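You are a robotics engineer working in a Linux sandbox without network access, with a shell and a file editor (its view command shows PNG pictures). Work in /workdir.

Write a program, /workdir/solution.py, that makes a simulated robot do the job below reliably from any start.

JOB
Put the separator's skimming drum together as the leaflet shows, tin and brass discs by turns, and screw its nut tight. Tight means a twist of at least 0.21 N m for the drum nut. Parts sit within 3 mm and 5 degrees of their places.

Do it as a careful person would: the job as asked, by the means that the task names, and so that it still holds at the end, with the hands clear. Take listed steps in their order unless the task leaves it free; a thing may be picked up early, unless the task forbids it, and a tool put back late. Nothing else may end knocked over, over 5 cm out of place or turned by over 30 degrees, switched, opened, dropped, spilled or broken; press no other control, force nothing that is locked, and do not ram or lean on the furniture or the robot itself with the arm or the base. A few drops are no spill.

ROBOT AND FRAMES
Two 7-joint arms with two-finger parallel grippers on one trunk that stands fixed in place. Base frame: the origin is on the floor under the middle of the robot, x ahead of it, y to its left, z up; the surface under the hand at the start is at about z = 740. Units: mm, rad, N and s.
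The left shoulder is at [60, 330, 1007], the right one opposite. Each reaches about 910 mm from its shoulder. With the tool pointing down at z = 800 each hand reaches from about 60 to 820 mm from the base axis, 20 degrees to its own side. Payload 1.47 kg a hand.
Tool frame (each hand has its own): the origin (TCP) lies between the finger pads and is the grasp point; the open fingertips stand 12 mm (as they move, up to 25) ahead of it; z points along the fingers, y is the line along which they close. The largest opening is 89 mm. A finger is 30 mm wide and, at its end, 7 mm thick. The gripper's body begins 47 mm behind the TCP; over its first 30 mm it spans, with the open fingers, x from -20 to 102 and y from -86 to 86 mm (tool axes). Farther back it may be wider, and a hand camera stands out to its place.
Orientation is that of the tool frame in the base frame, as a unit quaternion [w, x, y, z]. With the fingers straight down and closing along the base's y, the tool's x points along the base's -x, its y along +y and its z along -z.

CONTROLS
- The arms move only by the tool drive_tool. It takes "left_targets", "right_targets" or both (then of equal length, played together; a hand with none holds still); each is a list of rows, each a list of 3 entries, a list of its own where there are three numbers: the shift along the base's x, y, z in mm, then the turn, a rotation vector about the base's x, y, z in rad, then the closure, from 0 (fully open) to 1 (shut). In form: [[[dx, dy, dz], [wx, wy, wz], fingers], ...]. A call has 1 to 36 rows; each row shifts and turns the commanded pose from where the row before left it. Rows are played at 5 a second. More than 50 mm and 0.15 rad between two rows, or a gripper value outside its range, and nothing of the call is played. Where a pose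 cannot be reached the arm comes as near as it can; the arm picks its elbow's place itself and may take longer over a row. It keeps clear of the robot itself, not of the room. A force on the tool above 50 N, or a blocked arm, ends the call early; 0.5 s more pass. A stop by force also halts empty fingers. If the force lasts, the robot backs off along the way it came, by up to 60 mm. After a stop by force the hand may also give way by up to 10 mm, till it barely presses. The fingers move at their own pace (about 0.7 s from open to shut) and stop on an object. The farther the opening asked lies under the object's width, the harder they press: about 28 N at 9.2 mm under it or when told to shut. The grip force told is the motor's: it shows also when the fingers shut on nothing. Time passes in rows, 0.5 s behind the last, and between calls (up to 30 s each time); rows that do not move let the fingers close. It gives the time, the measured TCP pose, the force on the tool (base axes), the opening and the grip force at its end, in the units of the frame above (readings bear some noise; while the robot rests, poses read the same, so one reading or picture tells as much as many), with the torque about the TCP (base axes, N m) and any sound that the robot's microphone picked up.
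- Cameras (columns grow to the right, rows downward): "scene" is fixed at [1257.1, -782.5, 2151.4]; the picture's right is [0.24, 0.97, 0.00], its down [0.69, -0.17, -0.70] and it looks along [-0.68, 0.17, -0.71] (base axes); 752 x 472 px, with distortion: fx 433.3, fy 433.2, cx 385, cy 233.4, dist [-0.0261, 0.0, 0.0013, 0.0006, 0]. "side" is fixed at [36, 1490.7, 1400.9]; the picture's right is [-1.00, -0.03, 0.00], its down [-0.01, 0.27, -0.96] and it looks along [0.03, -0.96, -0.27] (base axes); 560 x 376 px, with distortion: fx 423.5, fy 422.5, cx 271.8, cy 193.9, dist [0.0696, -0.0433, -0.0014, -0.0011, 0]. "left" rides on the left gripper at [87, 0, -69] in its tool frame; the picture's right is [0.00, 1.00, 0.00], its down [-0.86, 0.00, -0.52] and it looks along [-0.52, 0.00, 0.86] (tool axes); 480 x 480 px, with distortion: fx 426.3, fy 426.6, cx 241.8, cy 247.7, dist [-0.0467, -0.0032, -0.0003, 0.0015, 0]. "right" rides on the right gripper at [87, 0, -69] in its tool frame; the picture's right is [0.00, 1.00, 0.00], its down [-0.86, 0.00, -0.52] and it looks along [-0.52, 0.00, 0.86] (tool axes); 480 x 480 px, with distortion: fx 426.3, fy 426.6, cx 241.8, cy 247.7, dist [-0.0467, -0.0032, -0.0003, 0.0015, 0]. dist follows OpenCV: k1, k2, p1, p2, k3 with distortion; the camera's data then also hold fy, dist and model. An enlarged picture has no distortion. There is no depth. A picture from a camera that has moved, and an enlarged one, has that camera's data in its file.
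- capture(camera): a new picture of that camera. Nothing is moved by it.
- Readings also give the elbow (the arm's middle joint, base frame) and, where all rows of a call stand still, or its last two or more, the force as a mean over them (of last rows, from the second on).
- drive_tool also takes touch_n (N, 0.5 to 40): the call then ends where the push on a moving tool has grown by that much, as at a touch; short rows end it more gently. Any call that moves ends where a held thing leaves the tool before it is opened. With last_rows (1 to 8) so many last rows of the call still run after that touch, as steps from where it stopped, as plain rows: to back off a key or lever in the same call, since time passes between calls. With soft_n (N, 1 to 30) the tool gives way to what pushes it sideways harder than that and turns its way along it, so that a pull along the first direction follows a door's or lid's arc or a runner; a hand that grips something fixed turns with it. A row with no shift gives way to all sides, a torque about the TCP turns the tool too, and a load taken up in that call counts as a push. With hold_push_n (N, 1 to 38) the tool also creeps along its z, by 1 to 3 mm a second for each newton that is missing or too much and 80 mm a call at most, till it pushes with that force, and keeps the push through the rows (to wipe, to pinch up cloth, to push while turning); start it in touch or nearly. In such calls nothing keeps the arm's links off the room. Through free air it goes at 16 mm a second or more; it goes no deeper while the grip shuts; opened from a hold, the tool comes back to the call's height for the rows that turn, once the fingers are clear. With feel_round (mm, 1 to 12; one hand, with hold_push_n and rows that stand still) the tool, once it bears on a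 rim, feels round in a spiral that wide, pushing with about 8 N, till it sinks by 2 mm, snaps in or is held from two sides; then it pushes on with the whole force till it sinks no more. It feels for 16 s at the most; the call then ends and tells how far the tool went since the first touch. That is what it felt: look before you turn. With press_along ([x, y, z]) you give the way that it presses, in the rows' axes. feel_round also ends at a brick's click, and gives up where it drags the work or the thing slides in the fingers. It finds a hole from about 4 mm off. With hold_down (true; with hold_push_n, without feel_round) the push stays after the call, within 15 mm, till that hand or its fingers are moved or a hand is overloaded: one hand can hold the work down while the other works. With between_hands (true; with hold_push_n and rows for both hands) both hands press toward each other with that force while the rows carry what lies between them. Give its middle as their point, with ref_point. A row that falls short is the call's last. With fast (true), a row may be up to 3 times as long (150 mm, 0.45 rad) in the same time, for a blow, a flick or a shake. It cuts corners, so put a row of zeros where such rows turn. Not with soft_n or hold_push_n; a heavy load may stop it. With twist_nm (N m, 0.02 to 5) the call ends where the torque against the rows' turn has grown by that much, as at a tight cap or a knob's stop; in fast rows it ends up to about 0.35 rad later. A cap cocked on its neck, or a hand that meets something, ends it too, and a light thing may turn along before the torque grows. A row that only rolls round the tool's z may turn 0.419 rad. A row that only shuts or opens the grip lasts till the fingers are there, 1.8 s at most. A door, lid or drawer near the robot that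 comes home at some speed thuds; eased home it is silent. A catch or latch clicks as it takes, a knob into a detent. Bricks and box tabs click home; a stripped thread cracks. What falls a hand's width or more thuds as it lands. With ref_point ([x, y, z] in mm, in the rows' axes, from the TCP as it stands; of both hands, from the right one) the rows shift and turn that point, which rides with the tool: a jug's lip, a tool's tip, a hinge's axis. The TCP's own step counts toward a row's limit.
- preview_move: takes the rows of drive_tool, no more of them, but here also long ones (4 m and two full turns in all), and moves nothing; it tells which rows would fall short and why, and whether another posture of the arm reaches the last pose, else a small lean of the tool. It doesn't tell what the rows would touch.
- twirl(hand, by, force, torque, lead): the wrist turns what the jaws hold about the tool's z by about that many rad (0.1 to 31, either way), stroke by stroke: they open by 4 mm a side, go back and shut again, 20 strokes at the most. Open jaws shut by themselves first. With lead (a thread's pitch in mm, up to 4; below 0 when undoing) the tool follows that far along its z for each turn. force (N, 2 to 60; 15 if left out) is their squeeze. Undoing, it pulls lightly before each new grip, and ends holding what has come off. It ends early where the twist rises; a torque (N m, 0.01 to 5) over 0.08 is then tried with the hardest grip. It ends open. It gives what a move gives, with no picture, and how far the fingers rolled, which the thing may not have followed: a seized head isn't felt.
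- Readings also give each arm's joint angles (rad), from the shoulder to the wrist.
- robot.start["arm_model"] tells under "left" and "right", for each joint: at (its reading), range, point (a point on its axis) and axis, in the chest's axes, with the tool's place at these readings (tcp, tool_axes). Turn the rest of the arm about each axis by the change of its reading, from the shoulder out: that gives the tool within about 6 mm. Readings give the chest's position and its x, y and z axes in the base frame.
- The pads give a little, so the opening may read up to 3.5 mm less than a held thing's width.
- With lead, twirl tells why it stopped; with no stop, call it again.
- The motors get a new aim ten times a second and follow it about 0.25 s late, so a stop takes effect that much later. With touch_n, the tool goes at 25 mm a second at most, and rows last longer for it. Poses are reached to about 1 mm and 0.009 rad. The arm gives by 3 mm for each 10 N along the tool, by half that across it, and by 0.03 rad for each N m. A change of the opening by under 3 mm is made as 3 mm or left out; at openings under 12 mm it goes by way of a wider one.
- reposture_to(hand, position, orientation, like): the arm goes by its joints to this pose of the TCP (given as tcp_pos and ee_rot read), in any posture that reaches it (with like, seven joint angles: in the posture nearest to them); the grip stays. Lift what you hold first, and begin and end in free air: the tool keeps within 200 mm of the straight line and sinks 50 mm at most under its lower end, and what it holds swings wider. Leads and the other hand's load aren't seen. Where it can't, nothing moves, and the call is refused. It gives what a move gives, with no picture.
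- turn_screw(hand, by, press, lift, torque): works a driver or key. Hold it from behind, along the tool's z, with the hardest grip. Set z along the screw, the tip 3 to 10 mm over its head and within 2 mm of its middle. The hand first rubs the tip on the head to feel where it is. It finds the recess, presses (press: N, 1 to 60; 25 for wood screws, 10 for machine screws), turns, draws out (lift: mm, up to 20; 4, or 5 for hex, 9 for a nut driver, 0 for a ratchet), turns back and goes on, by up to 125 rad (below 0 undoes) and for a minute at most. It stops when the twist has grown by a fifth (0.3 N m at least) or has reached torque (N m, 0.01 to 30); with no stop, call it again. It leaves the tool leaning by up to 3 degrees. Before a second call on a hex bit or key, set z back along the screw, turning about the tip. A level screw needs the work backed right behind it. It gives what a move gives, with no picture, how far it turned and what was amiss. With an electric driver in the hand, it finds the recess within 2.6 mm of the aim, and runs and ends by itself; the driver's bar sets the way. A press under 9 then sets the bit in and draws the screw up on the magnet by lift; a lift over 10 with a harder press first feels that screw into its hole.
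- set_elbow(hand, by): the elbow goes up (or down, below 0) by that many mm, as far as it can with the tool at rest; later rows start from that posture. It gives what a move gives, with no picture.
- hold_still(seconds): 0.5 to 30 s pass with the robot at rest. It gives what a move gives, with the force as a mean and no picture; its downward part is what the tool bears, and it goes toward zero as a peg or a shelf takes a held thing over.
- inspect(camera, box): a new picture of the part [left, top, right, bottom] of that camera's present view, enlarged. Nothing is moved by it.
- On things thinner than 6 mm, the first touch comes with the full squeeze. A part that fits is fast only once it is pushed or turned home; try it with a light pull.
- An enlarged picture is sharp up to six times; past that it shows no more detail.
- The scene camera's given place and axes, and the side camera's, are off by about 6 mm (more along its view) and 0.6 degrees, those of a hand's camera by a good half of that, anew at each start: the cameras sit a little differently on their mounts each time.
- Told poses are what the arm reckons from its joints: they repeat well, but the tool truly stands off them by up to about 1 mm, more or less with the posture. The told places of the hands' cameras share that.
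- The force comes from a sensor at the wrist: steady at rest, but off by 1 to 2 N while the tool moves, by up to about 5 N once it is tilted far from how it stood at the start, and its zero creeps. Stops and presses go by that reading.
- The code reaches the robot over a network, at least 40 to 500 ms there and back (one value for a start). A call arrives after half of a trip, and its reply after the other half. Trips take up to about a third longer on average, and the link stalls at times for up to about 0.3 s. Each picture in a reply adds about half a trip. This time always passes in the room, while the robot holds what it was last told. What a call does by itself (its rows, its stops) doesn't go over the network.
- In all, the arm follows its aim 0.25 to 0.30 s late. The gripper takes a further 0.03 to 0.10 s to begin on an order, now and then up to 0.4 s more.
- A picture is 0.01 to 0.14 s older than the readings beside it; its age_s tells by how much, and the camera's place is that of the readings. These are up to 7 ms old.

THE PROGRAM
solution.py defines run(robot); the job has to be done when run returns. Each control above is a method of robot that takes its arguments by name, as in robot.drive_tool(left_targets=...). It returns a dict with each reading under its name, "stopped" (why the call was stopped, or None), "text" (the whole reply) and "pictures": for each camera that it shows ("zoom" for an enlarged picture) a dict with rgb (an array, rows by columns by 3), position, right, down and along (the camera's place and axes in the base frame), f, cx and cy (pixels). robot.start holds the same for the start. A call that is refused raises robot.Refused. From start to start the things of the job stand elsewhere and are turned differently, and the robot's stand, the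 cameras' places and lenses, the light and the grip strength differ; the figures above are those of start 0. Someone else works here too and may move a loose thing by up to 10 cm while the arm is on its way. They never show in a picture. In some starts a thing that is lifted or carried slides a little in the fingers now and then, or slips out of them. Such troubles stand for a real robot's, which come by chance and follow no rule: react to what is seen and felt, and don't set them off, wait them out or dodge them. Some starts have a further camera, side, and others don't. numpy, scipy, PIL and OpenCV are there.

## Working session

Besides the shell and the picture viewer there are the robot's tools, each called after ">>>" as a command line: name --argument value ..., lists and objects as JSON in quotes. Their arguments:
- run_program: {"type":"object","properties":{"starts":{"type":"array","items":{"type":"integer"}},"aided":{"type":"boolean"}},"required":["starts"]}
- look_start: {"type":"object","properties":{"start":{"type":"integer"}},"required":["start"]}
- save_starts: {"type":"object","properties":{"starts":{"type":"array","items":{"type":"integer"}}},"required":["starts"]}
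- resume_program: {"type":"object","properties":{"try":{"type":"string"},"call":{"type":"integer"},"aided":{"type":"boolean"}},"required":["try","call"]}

Start 0 reads:
time_s: 0.0
left_tcp_pos: [366.5, 137.6, 1116.3]
left_ee_rot: [0.0, 0.0, 1.0, 0.0]
left_force: [0.0, 0.0, 0.0]
left_wrist_torque: [0.0, 0.0, 0.0]
left_opening: 88.8
left_grip_force: 0.1
left_joint angles: [1.047, -0.412, -0.372, 1.984, -0.147, 1.546, -2.433]
left_elbow: [40.0, 402.1, 1295.0]
right_tcp_pos: [466.2, -264.8, 1028.4]
right_ee_rot: [0.0, 0.0, 1.0, 0.0]
right_force: [0.0, 0.0, 0.0]
right_wrist_torque: [0.0, 0.0, 0.0]
right_opening: 88.8
right_grip_force: 0.2
right_joint angles: [1.562, -0.66, -1.087, 2.066, -0.579, 1.447, -2.484]
right_elbow: [104.9, -490.9, 1252.9]
chest position: [-0.1, 0.1, 1006.9]
chest axes: [[1.0, 0.0, 0.0], [0.0, 1.0, 0.0], [0.0, 0.0, 1.0]]
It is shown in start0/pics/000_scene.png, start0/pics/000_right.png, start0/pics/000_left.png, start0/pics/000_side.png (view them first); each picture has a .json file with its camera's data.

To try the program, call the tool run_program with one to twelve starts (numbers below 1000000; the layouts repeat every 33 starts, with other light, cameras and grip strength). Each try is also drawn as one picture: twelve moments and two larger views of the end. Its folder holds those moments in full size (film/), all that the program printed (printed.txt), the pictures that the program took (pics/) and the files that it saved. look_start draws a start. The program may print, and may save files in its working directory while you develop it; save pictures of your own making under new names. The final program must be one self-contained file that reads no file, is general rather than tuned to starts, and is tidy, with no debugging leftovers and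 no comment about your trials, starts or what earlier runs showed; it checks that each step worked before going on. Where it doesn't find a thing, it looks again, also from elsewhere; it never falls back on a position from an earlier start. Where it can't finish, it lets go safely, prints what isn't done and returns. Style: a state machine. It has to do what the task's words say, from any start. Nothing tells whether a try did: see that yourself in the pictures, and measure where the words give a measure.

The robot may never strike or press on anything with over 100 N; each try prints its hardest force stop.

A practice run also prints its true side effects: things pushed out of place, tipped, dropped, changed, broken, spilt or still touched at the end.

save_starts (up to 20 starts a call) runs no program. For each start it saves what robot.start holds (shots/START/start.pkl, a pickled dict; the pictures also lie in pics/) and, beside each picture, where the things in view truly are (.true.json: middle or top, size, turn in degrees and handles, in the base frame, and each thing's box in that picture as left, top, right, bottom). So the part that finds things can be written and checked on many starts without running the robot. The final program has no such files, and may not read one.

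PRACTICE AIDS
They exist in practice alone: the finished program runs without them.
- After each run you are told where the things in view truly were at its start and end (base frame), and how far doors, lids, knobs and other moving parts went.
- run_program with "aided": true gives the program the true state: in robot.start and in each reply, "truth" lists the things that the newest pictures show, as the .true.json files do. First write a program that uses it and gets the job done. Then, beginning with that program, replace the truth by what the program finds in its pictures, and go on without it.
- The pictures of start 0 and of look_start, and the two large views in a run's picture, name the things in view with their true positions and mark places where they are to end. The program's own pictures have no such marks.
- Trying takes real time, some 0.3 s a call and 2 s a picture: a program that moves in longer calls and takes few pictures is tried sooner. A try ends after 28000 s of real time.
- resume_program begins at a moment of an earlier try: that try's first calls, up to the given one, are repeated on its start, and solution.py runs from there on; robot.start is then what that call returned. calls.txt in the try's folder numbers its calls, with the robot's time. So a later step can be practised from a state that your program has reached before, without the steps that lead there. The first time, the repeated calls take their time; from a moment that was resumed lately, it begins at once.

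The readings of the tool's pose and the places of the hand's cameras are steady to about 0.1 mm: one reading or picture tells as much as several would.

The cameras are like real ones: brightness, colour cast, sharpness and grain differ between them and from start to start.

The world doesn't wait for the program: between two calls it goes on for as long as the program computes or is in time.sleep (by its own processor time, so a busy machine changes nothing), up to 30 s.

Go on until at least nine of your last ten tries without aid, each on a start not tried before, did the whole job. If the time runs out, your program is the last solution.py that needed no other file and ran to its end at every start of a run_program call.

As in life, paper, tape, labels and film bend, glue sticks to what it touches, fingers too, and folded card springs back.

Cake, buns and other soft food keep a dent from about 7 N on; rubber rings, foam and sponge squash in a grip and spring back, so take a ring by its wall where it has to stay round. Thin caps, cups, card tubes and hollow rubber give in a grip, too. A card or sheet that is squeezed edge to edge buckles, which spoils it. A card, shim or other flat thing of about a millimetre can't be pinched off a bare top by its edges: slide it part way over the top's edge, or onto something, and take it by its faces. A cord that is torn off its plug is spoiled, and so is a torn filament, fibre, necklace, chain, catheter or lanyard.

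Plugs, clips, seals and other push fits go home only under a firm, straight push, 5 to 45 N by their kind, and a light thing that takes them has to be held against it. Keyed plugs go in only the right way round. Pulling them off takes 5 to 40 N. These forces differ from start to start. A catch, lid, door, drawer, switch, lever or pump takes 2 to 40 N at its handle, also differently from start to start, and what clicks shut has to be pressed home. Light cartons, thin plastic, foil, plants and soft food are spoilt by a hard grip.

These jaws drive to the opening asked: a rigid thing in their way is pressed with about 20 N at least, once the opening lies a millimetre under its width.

```bash
cd /workdir; ls -laR . | head -60; cat start0/pics/*.json; nproc; python3 -c "import cv2, scipy, numpy, PIL; print(cv2.__version__, scipy.__version__, numpy.__version__)"
```

```text
.:
total 16
drwxr-xr-x  4 agent agent 4096 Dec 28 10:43 .
drwxr-xr-x 22 root  root  4096 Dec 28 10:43 ..
drwxr-xr-x  2 agent agent 4096 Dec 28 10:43 pics
drwxr-xr-x  3 agent agent 4096 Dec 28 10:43 start0

./pics:
total 8
drwxr-xr-x 2 agent agent 4096 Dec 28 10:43 .
drwxr-xr-x 4 agent agent 4096 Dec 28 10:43 ..

./start0:
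total 12
drwxr-xr-x 3 agent agent 4096 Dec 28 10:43 .
drwxr-xr-x 4 agent agent 4096 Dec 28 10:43 ..
drwxr-xr-x 2 agent agent 4096 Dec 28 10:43 pics

./start0/pics:
total 1368
drwxr-xr-x 2 agent agent   4096 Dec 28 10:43 .
drwxr-xr-x 3 agent agent   4096 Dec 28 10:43 ..
-rw-r--r-- 1 agent agent    272 Jan  1  1970 000_left.json
-rw-r--r-- 1 agent agent 267287 Jan  1  1970 000_left.png
-rw-r--r-- 1 agent agent    272 Jan  1  1970 000_right.json
-rw-r--r-- 1 agent agent 252650 Jan  1  1970 000_right.png
-rw-r--r-- 1 agent agent    271 Jan  1  1970 000_scene.json
-rw-r--r-- 1 agent agent 508963 Jan  1  1970 000_scene.png
-rw-r--r-- 1 agent agent    277 Jan  1  1970 000_side.json
-rw-r--r-- 1 agent agent 338779 Jan  1  1970 000_side.png
{"position": [280.7, 137.4, 1186.0], "right": [0.0001, 1.0, -0.001], "down": [0.8555, 0.0005, 0.5178], "along": [0.5178, -0.001, -0.8555], "f": 426.3, "cx": 241.8, "cy": 247.7, "fy": 426.6, "dist": [-0.0467, -0.0032, -0.0003, 0.0015, 0], "model": "radial", "age_s": 0.044}{"position": [379.2, -264.5, 1097.9], "right": [0.0, 1.0, -0.0017], "down": [0.8552, 0.0009, 0.5183], "along": [0.5183, -0.0014, -0.8552], "f": 426.3, "cx": 241.8, "cy": 247.7, "fy": 426.6, "dist": [-0.0467, -0.0032, -0.0003, 0.0015, 0], "model": "radial", "age_s": 0.043}{"position": [1257.1, -782.5, 2151.4], "right": [0.2356, 0.9718, 0.0], "down": [0.6898, -0.1672, -0.7044], "along": [-0.6846, 0.166, -0.7098], "f": 433.3, "cx": 385.0, "cy": 233.4, "fy": 433.2, "dist": [-0.0261, 0.0, 0.0013, 0.0006, 0], "model": "radial", "age_s": 0.025}{"position": [36.0, 1490.7, 1400.9], "right": [-0.9996, -0.0268, 0.0], "down": [-0.0071, 0.2661, -0.9639], "along": [0.0258, -0.9636, -0.2662], "f": 423.5, "cx": 271.8, "cy": 193.9, "fy": 422.5, "dist": [0.0696, -0.0433, -0.0014, -0.0011, 0], "model":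 "radial", "age_s": 0.018}2
4.12.0 1.16.1 2.3.5
```

View /workdir/start0/pics/000_scene.png

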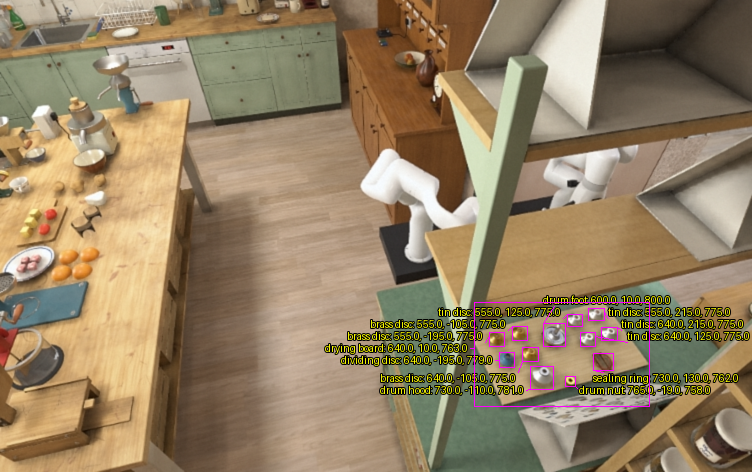

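View /workdir/start0/pics/000_right.png

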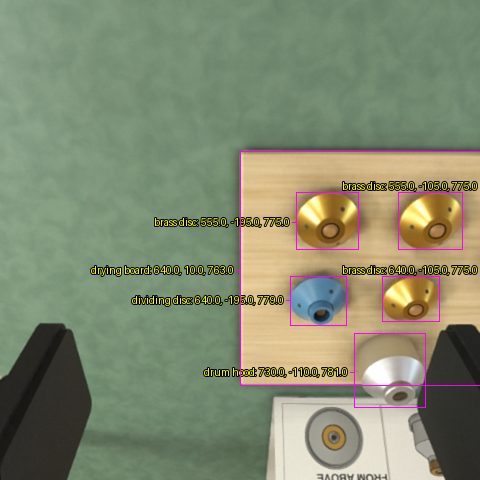

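View /workdir/start0/pics/000_left.png

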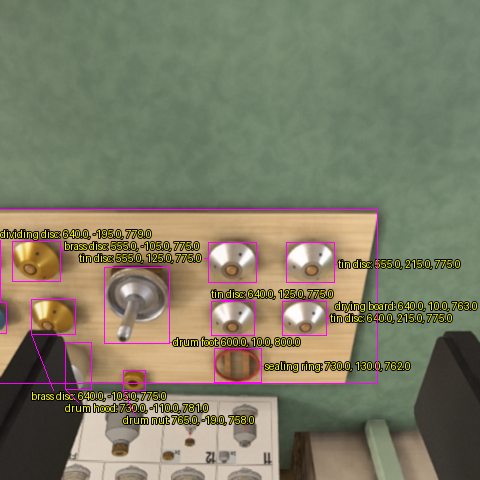

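View /workdir/start0/pics/000_side.png

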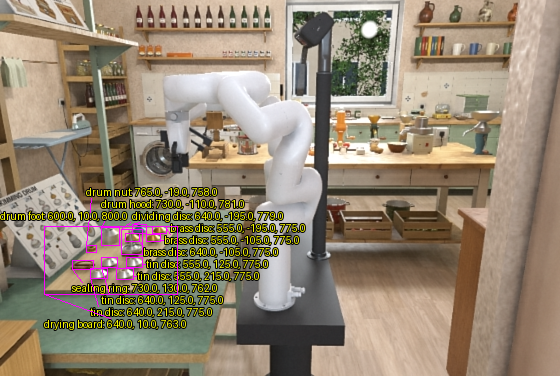

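>>> save_starts --starts '[0,1,2,3,4,5,6,7,8,9,10,11,12,13,14,15,16,17,18,19]'

```text
shots/0: start.pkl, pics/000_scene.true.json, pics/000_right.true.json, pics/000_left.true.json, pics/000_side.true.json
shots/1: start.pkl, pics/000_scene.true.json, pics/000_right.true.json, pics/000_left.true.json, pics/000_side.true.json
shots/2: start.pkl, pics/000_scene.true.json, pics/000_right.true.json, pics/000_left.true.json, pics/000_side.true.json
shots/3: start.pkl, pics/000_scene.true.json, pics/000_right.true.json, pics/000_left.true.json, pics/000_side.true.json
shots/4: start.pkl, pics/000_scene.true.json, pics/000_right.true.json, pics/000_left.true.json, pics/000_side.true.json
shots/5: start.pkl, pics/000_scene.true.json, pics/000_right.true.json, pics/000_left.true.json, pics/000_side.true.json
shots/6: start.pkl, pics/000_scene.true.json, pics/000_right.true.json, pics/000_left.true.json, pics/000_side.true.json
shots/7: start.pkl, pics/000_scene.true.json, pics/000_right.true.json, pics/000_left.true.json, pics/000_side.true.json
shots/8: start.pkl, pics/000_scene.true.json, pics/000_right.true.json, pics/000_left.true.json, pics/000_side.true.json
shots/9: start.pkl, pics/000_scene.true.json, pics/000_right.true.json, pics/000_left.true.json, pics/000_side.true.json
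shots/10: start.pkl, pics/000_scene.true.json, pics/000_right.true.json, pics/000_left.true.json, pics/000_side.true.json
shots/11: start.pkl, pics/000_scene.true.json, pics/000_right.true.json, pics/000_left.true.json, pics/000_side.true.json
shots/12: start.pkl, pics/000_scene.true.json, pics/000_right.true.json, pics/000_left.true.json, pics/000_side.true.json
shots/13: start.pkl, pics/000_scene.true.json, pics/000_right.true.json, pics/000_left.true.json, pics/000_side.true.json
shots/14: start.pkl, pics/000_scene.true.json, pics/000_right.true.json, pics/000_left.true.json, pics/000_side.true.json
shots/15: start.pkl, pics/000_scene.true.json, pics/000_right.true.json, pics/000_left.true.json, pics/000_side.true.json
shots/16: start.pkl, pics/000_scene.true.json, pics/000_right.true.json, pics/000_left.true.json, pics/000_side.true.json
shots/17: start.pkl, pics/000_scene.true.json, pics/000_right.true.json, pics/000_left.true.json, pics/000_side.true.json
shots/18: start.pkl, pics/000_scene.true.json, pics/000_right.true.json, pics/000_left.true.json, pics/000_side.true.json
shots/19: start.pkl, pics/000_scene.true.json, pics/000_right.true.json, pics/000_left.true.json, pics/000_side.true.json
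```

```bash
cd /workdir; ls -R shots | head -40; cat shots/0/pics/*left*.true.json
```

```text
shots:
0
1
10
11
12
13
14
15
16
17
18
19
2
3
4
5
6
7
8
9

shots/0:
pics
start.pkl

shots/0/pics:
000_left.json
000_left.png
000_left.true.json
000_right.json
000_right.png
000_right.true.json
000_scene.json
000_scene.png
000_scene.true.json
000_side.json
000_side.png
000_side.true.json

{"time_s": 0.0, "things": [{"name": "sealing ring", "centre": [730.0, 130.0, 762.0], "size": [65.0, 65.0, 4.0], "yaw": -90.0, "tilt": 0, "foot_top_z": [760.0, 764.0], "box": [214, 348, 261, 382]}, {"name": "tin disc", "centre": [555.0, 125.0, 775.0], "size": [54.0, 54.0, 18.0], "yaw": -90.0, "tilt": 0, "foot_top_z": [766.0, 784.0], "box": [208, 242, 256, 282]}, {"name": "brass disc", "centre": [555.0, -105.0, 775.0], "size": [54.0, 54.0, 18.0], "yaw": -90.0, "tilt": 0, "foot_top_z": [766.0, 784.0], "box": [12, 241, 60, 281]}, {"name": "tin disc", "centre": [555.0, 215.0, 775.0], "size": [54.0, 54.0, 18.0], "yaw": -90.0, "tilt": 0, "foot_top_z": [766.0, 784.0], "box": [286, 242, 334, 282]}, {"name": "brass disc", "centre": [555.0, -195.0, 775.0], "size": [54.0, 54.0, 18.0], "yaw": -90.0, "tilt": 0, "foot_top_z": [766.0, 784.0]}, {"name": "tin disc", "centre": [640.0, 125.0, 775.0], "size": [54.0, 54.0, 18.0], "yaw": -90.0, "tilt": 0, "foot_top_z": [766.0, 784.0], "box": [211, 301, 254, 335]}, {"name": "brass disc", "centre": [640.0, -105.0, 775.0], "size": [54.0, 54.0, 18.0], "yaw": -90.0, "tilt": 0, "foot_top_z": [766.0, 784.0], "box": [31, 299, 75, 334]}, {"name": "tin disc", "centre": [640.0, 215.0, 775.0], "size": [54.0, 54.0, 18.0], "yaw": -90.0, "tilt": 0, "foot_top_z": [766.0, 784.0], "box": [282, 301, 326, 335]}, {"name": "dividing disc", "centre": [640.0, -195.0, 779.0], "size": [54.0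, 54.0, 26.0], "yaw": -90.0, "tilt": 0, "foot_top_z": [766.0, 792.0], "box": [-10, 302, 6, 333]}, {"name": "drum hood", "centre": [730.0, -110.0, 781.0], "size": [65.0, 65.0, 58.0], "yaw": -90.0, "tilt": 0, "foot_top_z": [752.0, 810.0], "box": [65, 342, 91, 389]}, {"name": "drum nut", "centre": [765.0, -19.0, 758.0], "size": [30.0, 30.0, 13.0], "yaw": 151.0, "tilt": 0, "foot_top_z": [752.0, 765.0], "box": [123, 370, 145, 390]}, {"name": "drum foot", "centre": [600.0, 10.0, 800.0], "size": [75.0, 75.0, 95.0], "yaw": -90.0, "tilt": 0, "foot_top_z": [752.0, 847.0], "box": [104, 267, 169, 343]}, {"name": "drying board", "centre": [640.0, 10.0, 763.0], "size": [560.0, 280.0, 46.0], "yaw": -90.0, "tilt": 0, "foot_top_z": [740.0, 786.0], "box": [-11, 209, 377, 383]}]}
```

>>> save_starts --starts '[20,21,22,23,24,25,26,27,28,29,30,31,32,33,34,35,36,37,38,39]'

```text
shots/20: start.pkl, pics/000_scene.true.json, pics/000_right.true.json, pics/000_left.true.json, pics/000_side.true.json
shots/21: start.pkl, pics/000_scene.true.json, pics/000_right.true.json, pics/000_left.true.json, pics/000_side.true.json
shots/22: start.pkl, pics/000_scene.true.json, pics/000_right.true.json, pics/000_left.true.json, pics/000_side.true.json
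shots/23: start.pkl, pics/000_scene.true.json, pics/000_right.true.json, pics/000_left.true.json, pics/000_side.true.json
shots/24: start.pkl, pics/000_scene.true.json, pics/000_right.true.json, pics/000_left.true.json, pics/000_side.true.json
shots/25: start.pkl, pics/000_scene.true.json, pics/000_right.true.json, pics/000_left.true.json, pics/000_side.true.json
shots/26: start.pkl, pics/000_scene.true.json, pics/000_right.true.json, pics/000_left.true.json, pics/000_side.true.json
shots/27: start.pkl, pics/000_scene.true.json, pics/000_right.true.json, pics/000_left.true.json, pics/000_side.true.json
shots/28: start.pkl, pics/000_scene.true.json, pics/000_right.true.json, pics/000_left.true.json, pics/000_side.true.json
shots/29: start.pkl, pics/000_scene.true.json, pics/000_right.true.json, pics/000_left.true.json, pics/000_side.true.json
shots/30: start.pkl, pics/000_scene.true.json, pics/000_right.true.json, pics/000_left.true.json, pics/000_side.true.json
shots/31: start.pkl, pics/000_scene.true.json, pics/000_right.true.json, pics/000_left.true.json, pics/000_side.true.json
shots/32: start.pkl, pics/000_scene.true.json, pics/000_right.true.json, pics/000_left.true.json, pics/000_side.true.json
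shots/33: start.pkl, pics/000_scene.true.json, pics/000_right.true.json, pics/000_left.true.json, pics/000_side.true.json
shots/34: start.pkl, pics/000_scene.true.json, pics/000_right.true.json, pics/000_left.true.json, pics/000_side.true.json
shots/35: start.pkl, pics/000_scene.true.json, pics/000_right.true.json, pics/000_left.true.json, pics/000_side.true.json
shots/36: start.pkl, pics/000_scene.true.json, pics/000_right.true.json, pics/000_left.true.json, pics/000_side.true.json
shots/37: start.pkl, pics/000_scene.true.json, pics/000_right.true.json, pics/000_left.true.json, pics/000_side.true.json
shots/38: start.pkl, pics/000_scene.true.json, pics/000_right.true.json, pics/000_left.true.json, pics/000_side.true.json
shots/39: start.pkl, pics/000_scene.true.json, pics/000_right.true.json, pics/000_left.true.json, pics/000_side.true.json
```

```bash
cd /workdir; cat > /tmp/a.py <<'E'
import pickle, json, glob
s=pickle.load(open('shots/0/start.pkl','rb'))
for k,v in s.items():
    if k=='pictures':
        for c,p in v.items(): print(c,{kk:(vv if kk!='rgb' else vv.shape) for kk,vv in p.items()})
    else: print(k,repr(v))
E
python3 /tmp/a.py
```

```text
stopped None
text 'time_s: 0.0\nleft_tcp_pos: [366.5, 137.6, 1116.3]\nleft_ee_rot: [0.0, 0.0, 1.0, 0.0]\nleft_force: [0.0, 0.0, 0.0]\nleft_wrist_torque: [0.0, 0.0, 0.0]\nleft_opening: 88.8\nleft_grip_force: 0.1\nleft_joint angles: [1.047, -0.412, -0.372, 1.984, -0.147, 1.546, -2.433]\nleft_elbow: [40.0, 402.1, 1295.0]\nright_tcp_pos: [466.2, -264.8, 1028.4]\nright_ee_rot: [0.0, 0.0, 1.0, 0.0]\nright_force: [0.0, 0.0, 0.0]\nright_wrist_torque: [0.0, 0.0, 0.0]\nright_opening: 88.8\nright_grip_force: 0.2\nright_joint angles: [1.562, -0.66, -1.087, 2.066, -0.579, 1.447, -2.484]\nright_elbow: [104.9, -490.9, 1252.9]\nchest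 position: [-0.1, 0.1, 1006.9]\nchest axes: [[1.0, 0.0, 0.0], [0.0, 1.0, 0.0], [0.0, 0.0, 1.0]]'
time_s 0.0
left_tcp_pos [366.5, 137.6, 1116.3]
left_ee_rot [0.0, 0.0, 1.0, 0.0]
left_force [0.0, 0.0, 0.0]
left_wrist_torque [0.0, 0.0, 0.0]
left_opening 88.8
left_grip_force 0.1
left_joint angles [1.047, -0.412, -0.372, 1.984, -0.147, 1.546, -2.433]
left_elbow [40.0, 402.1, 1295.0]
right_tcp_pos [466.2, -264.8, 1028.4]
right_ee_rot [0.0, 0.0, 1.0, 0.0]
right_force [0.0, 0.0, 0.0]
right_wrist_torque [0.0, 0.0, 0.0]
right_opening 88.8
right_grip_force 0.2
right_joint angles [1.562, -0.66, -1.087, 2.066, -0.579, 1.447, -2.484]
right_elbow [104.9, -490.9, 1252.9]
chest position [-0.1, 0.1, 1006.9]
chest axes [[1.0, 0.0, 0.0], [0.0, 1.0, 0.0], [0.0, 0.0, 1.0]]
scene {'position': array([1257.1, -782.5, 2151.4]), 'right': array([0.2356, 0.9718, 0.    ]), 'down': array([ 0.6898, -0.1672, -0.7044]), 'along': array([-0.6846,  0.166 , -0.7098]), 'f': 433.3, 'cx': 385.0, 'cy': 233.4, 'fy': 433.2, 'dist': array([-0.0261,  0.    ,  0.0013,  0.0006,  0.    ]), 'model': 'radial', 'age_s': 0.025, 'rgb': (472, 752, 3)}
right {'position': array([ 379.2, -264.5, 1097.9]), 'right': array([ 0.    ,  1.    , -0.0017]), 'down': array([0.8552, 0.0009, 0.5183]), 'along': array([ 0.5183, -0.0014, -0.8552]), 'f': 426.3, 'cx': 241.8, 'cy': 247.7, 'fy': 426.6, 'dist': array([-0.0467, -0.0032, -0.0003,  0.0015,  0.    ]), 'model': 'radial', 'age_s': 0.043, 'rgb': (480, 480, 3)}
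left {'position': array([ 280.7,  137.4, 1186. ]), 'right': array([ 1.e-04,  1.e+00, -1.e-03]), 'down': array([8.555e-01, 5.000e-04, 5.178e-01]), 'along': array([ 0.5178, -0.001 , -0.8555]), 'f': 426.3, 'cx': 241.8, 'cy': 247.7, 'fy': 426.6, 'dist': array([-0.0467, -0.0032, -0.0003,  0.0015,  0.    ]), 'model': 'radial', 'age_s': 0.044, 'rgb': (480, 480, 3)}
side {'position': array([  36. , 1490.7, 1400.9]), 'right': array([-0.9996, -0.0268,  0.    ]), 'down': array([-0.0071,  0.2661, -0.9639]), 'along': array([ 0.0258, -0.9636, -0.2662]), 'f': 423.5, 'cx': 271.8, 'cy': 193.9, 'fy': 422.5, 'dist': array([ 0.0696, -0.0433, -0.0014, -0.0011,  0.    ]), 'model': 'radial', 'age_s': 0.018, 'rgb': (376, 560, 3)}
arm_model {'left': {'at': [1.04772, -0.4126, -0.37141, 1.98392, -0.14608, 1.54619, -2.43334], 'range': [[-3.05433, 3.05433], [-2.02458, 2.05949], [-3.05433, 3.05433], [-0.05236, 3.15905], [-3.05433, 3.05433], [-1.65806, 3.10669], [-3.05433, 3.05433]], 'point': [[60.0, 330.0, 0.0], [60.0, 330.0, 0.0], [1.3, 431.8, 268.4], [40.2, 402.5, 288.0], [309.0, 186.9, 356.0], [309.0, 186.9, 356.0], [366.6, 137.5, 258.9]], 'axis': [[0.0, 0.0, -1.0], [0.8663, 0.4996, 0.0], [0.2004, -0.3474, -0.9161], [0.6411, 0.7535, -0.1456], [-0.759, 0.6506, 0.0255], [0.6509, 0.7592, 0.0], [0.0006, -0.0006, 1.0]], 'slides': [False, False, False, False, False, False, False], 'tcp': [366.5, 137.6, 109.1], 'tool_axes': [[-1.0, 0.0004, 0.0006], [0.0004, 1.0, 0.0006], [-0.0006, 0.0006, -1.0]]}, 'right': {'at': [1.56155, -0.65973, -1.08699, 2.06577, -0.57875, 1.44618, -2.48291], 'range': [[-3.05433, 3.05433], [-2.02458, 2.05949], [-3.05433, 3.05433], [-0.05236, 3.15905], [-3.05433, 3.05433], [-1.65806, 3.10669], [-3.05433, 3.05433]], 'point': [[60.0, -330.0, 0.0], [60.0, -330.0, 0.0], [58.3, -509.6, 231.5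], [105.0, -490.7, 246.5], [406.0, -311.3, 268.2], [406.0, -311.3, 268.2], [466.1, -264.8, 171.2]], 'axis': [[0.0, 0.0, 1.0], [-1.0, 0.0093, 0.0], [-0.0057, -0.6129, 0.7901], [-0.4587, 0.7037, 0.5426], [0.7846, 0.6074, -0.1245], [-0.6121, 0.7907, -0.0002], [0.0001, -0.0002, -1.0]], 'slides': [False, False, False, False, False, False, False], 'tcp': [466.2, -264.8, 21.4], 'tool_axes': [[-1.0, -0.0001, -0.0001], [-0.0001, 1.0, -0.0002], [0.0001, -0.0002, -1.0]]}}
```

```bash
cd /workdir; cat > /tmp/a.py <<'E'
import pickle, json, glob, numpy as np
for i in range(40):
    s=pickle.load(open(f'shots/{i}/start.pkl','rb'))
    th={}
    for f in glob.glob(f'shots/{i}/pics/*.true.json'):
        for t in json.load(open(f))['things']:
            th[(t['name'],tuple(t['centre']))]=t
    print('---',i,s['left_tcp_pos'],s['right_tcp_pos'],s['left_ee_rot'],s['right_ee_rot'],list(s['pictures']), s['chest position'])
    for k in sorted(th):
        t=th[k]
        print('   ',t['name'],t['centre'],t['size'],t['yaw'],t['tilt'], {a:b for a,b in t.items() if a not in('name','centre','size','yaw','tilt','box','foot_top_z')} or '')
E
python3 /tmp/a.py > /tmp/all.txt; head -120 /tmp/all.txt; grep -E -- '---|board|foot' /tmp/all.txt | tail -100
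```

```text
--- 0 [366.5, 137.6, 1116.3] [466.2, -264.8, 1028.4] [0.0, 0.0, 1.0, 0.0] [0.0, 0.0, 1.0, 0.0] ['scene', 'right', 'left', 'side'] [-0.1, 0.1, 1006.9]
    brass disc [555.0, -195.0, 775.0] [54.0, 54.0, 18.0] -90.0 0 
    brass disc [555.0, -105.0, 775.0] [54.0, 54.0, 18.0] -90.0 0 
    brass disc [640.0, -105.0, 775.0] [54.0, 54.0, 18.0] -90.0 0 
    dividing disc [640.0, -195.0, 779.0] [54.0, 54.0, 26.0] -90.0 0 
    drum foot [600.0, 10.0, 800.0] [75.0, 75.0, 95.0] -90.0 0 
    drum hood [730.0, -110.0, 781.0] [65.0, 65.0, 58.0] -90.0 0 
    drum nut [765.0, -19.0, 758.0] [30.0, 30.0, 13.0] 151.0 0 
    drying board [640.0, 10.0, 763.0] [560.0, 280.0, 46.0] -90.0 0 
    sealing ring [730.0, 130.0, 762.0] [65.0, 65.0, 4.0] -90.0 0 
    tin disc [555.0, 125.0, 775.0] [54.0, 54.0, 18.0] -90.0 0 
    tin disc [555.0, 215.0, 775.0] [54.0, 54.0, 18.0] -90.0 0 
    tin disc [640.0, 125.0, 775.0] [54.0, 54.0, 18.0] -90.0 0 
    tin disc [640.0, 215.0, 775.0] [54.0, 54.0, 18.0] -90.0 0 
--- 1 [388.9, 45.7, 1092.4] [386.2, -254.8, 1059.8] [0.0, 0.0, 1.0, 0.0] [0.0, 0.0, 1.0, 0.0] ['scene', 'right', 'left', 'side'] [0.1, 0.1, 1006.9]
    brass disc [555.0, -295.0, 775.0] [54.0, 54.0, 18.0] -90.0 0 
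    brass disc [555.0, -205.0, 775.0] [54.0, 54.0, 18.0] -90.0 0 
    brass disc [640.0, -205.0, 775.0] [54.0, 54.0, 18.0] -90.0 0 
    dividing disc [640.0, -295.0, 779.0] [54.0, 54.0, 26.0] -90.0 0 
    drum foot [600.0, -90.0, 800.0] [75.0, 75.0, 95.0] -90.0 0 
    drum hood [760.0, -215.0, 781.0] [65.0, 65.0, 58.0] -107.0 0 
    drum nut [725.0, -90.0, 758.0] [30.0, 30.0, 13.0] -90.0 0 
    drying board [640.0, -90.0, 763.0] [560.0, 280.0, 46.0] -90.0 0 
    sealing ring [730.0, 30.0, 762.0] [65.0, 65.0, 4.0] -90.0 0 
    tin disc [555.0, 25.0, 775.0] [54.0, 54.0, 18.0] -90.0 0 
    tin disc [555.0, 115.0, 775.0] [54.0, 54.0, 18.0] -90.0 0 
    tin disc [640.0, 25.0, 775.0] [54.0, 54.0, 18.0] -90.0 0 
    tin disc [640.0, 115.0, 775.0] [54.0, 54.0, 18.0] -90.0 0 
--- 2 [377.2, 574.5, 1070.2] [429.7, -259.3, 1082.3] [0.0, 0.001, 1.0, 0.002] [-0.001, 0.0, 1.0, 0.002] ['scene', 'right', 'left', 'side'] [0.1, -0.1, 1007.0]
    brass disc [555.0, -195.0, 775.0] [54.0, 54.0, 18.0] -90.0 0 
    brass disc [555.0, -105.0, 775.0] [54.0, 54.0, 18.0] -90.0 0 
    brass disc [640.0, -105.0, 775.0] [54.0, 54.0, 18.0] -90.0 0 
    dividing disc [640.0, -195.0, 779.0] [54.0, 54.0, 26.0] -90.0 0 
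    drum foot [600.0, 10.0, 800.0] [75.0, 75.0, 95.0] -90.0 0 
    drum hood [730.0, -84.0, 781.0] [65.0, 65.0, 58.0] -56.0 0 
    drum nut [772.0, 40.0, 758.0] [30.0, 30.0, 13.0] 51.0 0 
    sealing ring [730.0, 130.0, 762.0] [65.0, 65.0, 4.0] -90.0 0 
    tin disc [555.0, 125.0, 775.0] [54.0, 54.0, 18.0] -90.0 0 
    tin disc [555.0, 215.0, 775.0] [54.0, 54.0, 18.0] -90.0 0 
    tin disc [640.0, 125.0, 775.0] [54.0, 54.0, 18.0] -90.0 0 
    tin disc [640.0, 215.0, 775.0] [54.0, 54.0, 18.0] -90.0 0 
--- 3 [457.3, 71.7, 1037.7] [439.1, -245.6, 1082.6] [0.0, 0.0, 1.0, 0.0] [0.0, 0.001, 1.0, 0.0] ['scene', 'right', 'left', 'side'] [-0.1, -0.2, 1007.0]
    brass disc [555.0, -245.0, 775.0] [54.0, 54.0, 18.0] -90.0 0 
    brass disc [555.0, -155.0, 775.0] [54.0, 54.0, 18.0] -90.0 0 
    brass disc [640.0, -155.0, 775.0] [54.0, 54.0, 18.0] -90.0 0 
    dividing disc [640.0, -245.0, 779.0] [54.0, 54.0, 26.0] -90.0 0 
    drum foot [600.0, -40.0, 800.0] [75.0, 75.0, 95.0] -90.0 0 
    drum hood [748.0, -127.0, 781.0] [65.0, 65.0, 58.0] 95.0 0 
    drum nut [764.0, -36.0, 758.0] [30.0, 30.0, 13.0] -62.0 0 
    drying board [640.0, -40.0, 763.0] [560.0, 280.0, 46.0] -90.0 0 
    sealing ring [730.0, 80.0, 762.0] [65.0, 65.0, 4.0] -90.0 0 
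    tin disc [555.0, 75.0, 775.0] [54.0, 54.0, 18.0] -90.0 0 
    tin disc [555.0, 165.0, 775.0] [54.0, 54.0, 18.0] -90.0 0 
    tin disc [640.0, 75.0, 775.0] [54.0, 54.0, 18.0] -90.0 0 
    tin disc [640.0, 165.0, 775.0] [54.0, 54.0, 18.0] -90.0 0 
--- 4 [469.4, 644.3, 1009.7] [425.9, -182.3, 1069.2] [0.0, -0.001, 1.0, 0.0] [0.0, 0.001, 1.0, 0.0] ['scene', 'right', 'left', 'side'] [0.2, 0.1, 1006.9]
    brass disc [555.0, -195.0, 775.0] [54.0, 54.0, 18.0] -90.0 0 
    brass disc [555.0, -105.0, 775.0] [54.0, 54.0, 18.0] -90.0 0 
    brass disc [640.0, -105.0, 775.0] [54.0, 54.0, 18.0] -90.0 0 
    dividing disc [640.0, -195.0, 779.0] [54.0, 54.0, 26.0] -90.0 0 
    drum foot [600.0, 10.0, 800.0] [75.0, 75.0, 95.0] -90.0 0 
    drum hood [757.0, -155.0, 781.0] [65.0, 65.0, 58.0] -106.0 0 
    drum nut [767.0, 30.0, 758.0] [30.0, 30.0, 13.0] -73.0 0 
    drying board [640.0, 10.0, 763.0] [560.0, 280.0, 46.0] -90.0 0 
    key dish [765.0, 740.0, 856.0] [120.0, 114.0, 31.0] -77.0 0 
    sealing ring [730.0, 130.0, 762.0] [65.0, 65.0, 4.0] -90.0 0 
    shoe brush [712.0, 758.0, 752.0] [163.0, 63.0, 84.0] -90.0 0 {'handles': [[712.0, 768.0, 785.0]]}
--- 0 [366.5, 137.6, 1116.3] [466.2, -264.8, 1028.4] [0.0, 0.0, 1.0, 0.0] [0.0, 0.0, 1.0, 0.0] ['scene', 'right', 'left', 'side'] [-0.1, 0.1, 1006.9]
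    drum foot [600.0, 10.0, 800.0] [75.0, 75.0, 95.0] -90.0 0 
    drying board [640.0, 10.0, 763.0] [560.0, 280.0, 46.0] -90.0 0 
--- 1 [388.9, 45.7, 1092.4] [386.2, -254.8, 1059.8] [0.0, 0.0, 1.0, 0.0] [0.0, 0.0, 1.0, 0.0] ['scene', 'right', 'left', 'side'] [0.1, 0.1, 1006.9]
    drum foot [600.0, -90.0, 800.0] [75.0, 75.0, 95.0] -90.0 0 
    drying board [640.0, -90.0, 763.0] [560.0, 280.0, 46.0] -90.0 0 
--- 2 [377.2, 574.5, 1070.2] [429.7, -259.3, 1082.3] [0.0, 0.001, 1.0, 0.002] [-0.001, 0.0, 1.0, 0.002] ['scene', 'right', 'left', 'side'] [0.1, -0.1, 1007.0]
    drum foot [600.0, 10.0, 800.0] [75.0, 75.0, 95.0] -90.0 0 
--- 3 [457.3, 71.7, 1037.7] [439.1, -245.6, 1082.6] [0.0, 0.0, 1.0, 0.0] [0.0, 0.001, 1.0, 0.0] ['scene', 'right', 'left', 'side'] [-0.1, -0.2, 1007.0]
    drum foot [600.0, -40.0, 800.0] [75.0, 75.0, 95.0] -90.0 0 
    drying board [640.0, -40.0, 763.0] [560.0, 280.0, 46.0] -90.0 0 
--- 4 [469.4, 644.3, 1009.7] [425.9, -182.3, 1069.2] [0.0, -0.001, 1.0, 0.0] [0.0, 0.001, 1.0, 0.0] ['scene', 'right', 'left', 'side'] [0.2, 0.1, 1006.9]
    drum foot [600.0, 10.0, 800.0] [75.0, 75.0, 95.0] -90.0 0 
    drying board [640.0, 10.0, 763.0] [560.0, 280.0, 46.0] -90.0 0 Traceback (most recent call last):
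  File "/tmp/a.py", line 11, in <module>
    print('   ',t['name'],t['centre'],t['size'],t['yaw'],t['tilt'], {a:b for a,b in t.items() if a not in('name','centre','size','yaw','tilt','box','foot_top_z')} or '')
                                      ~^^^^^^^^
KeyError: 'size'
```

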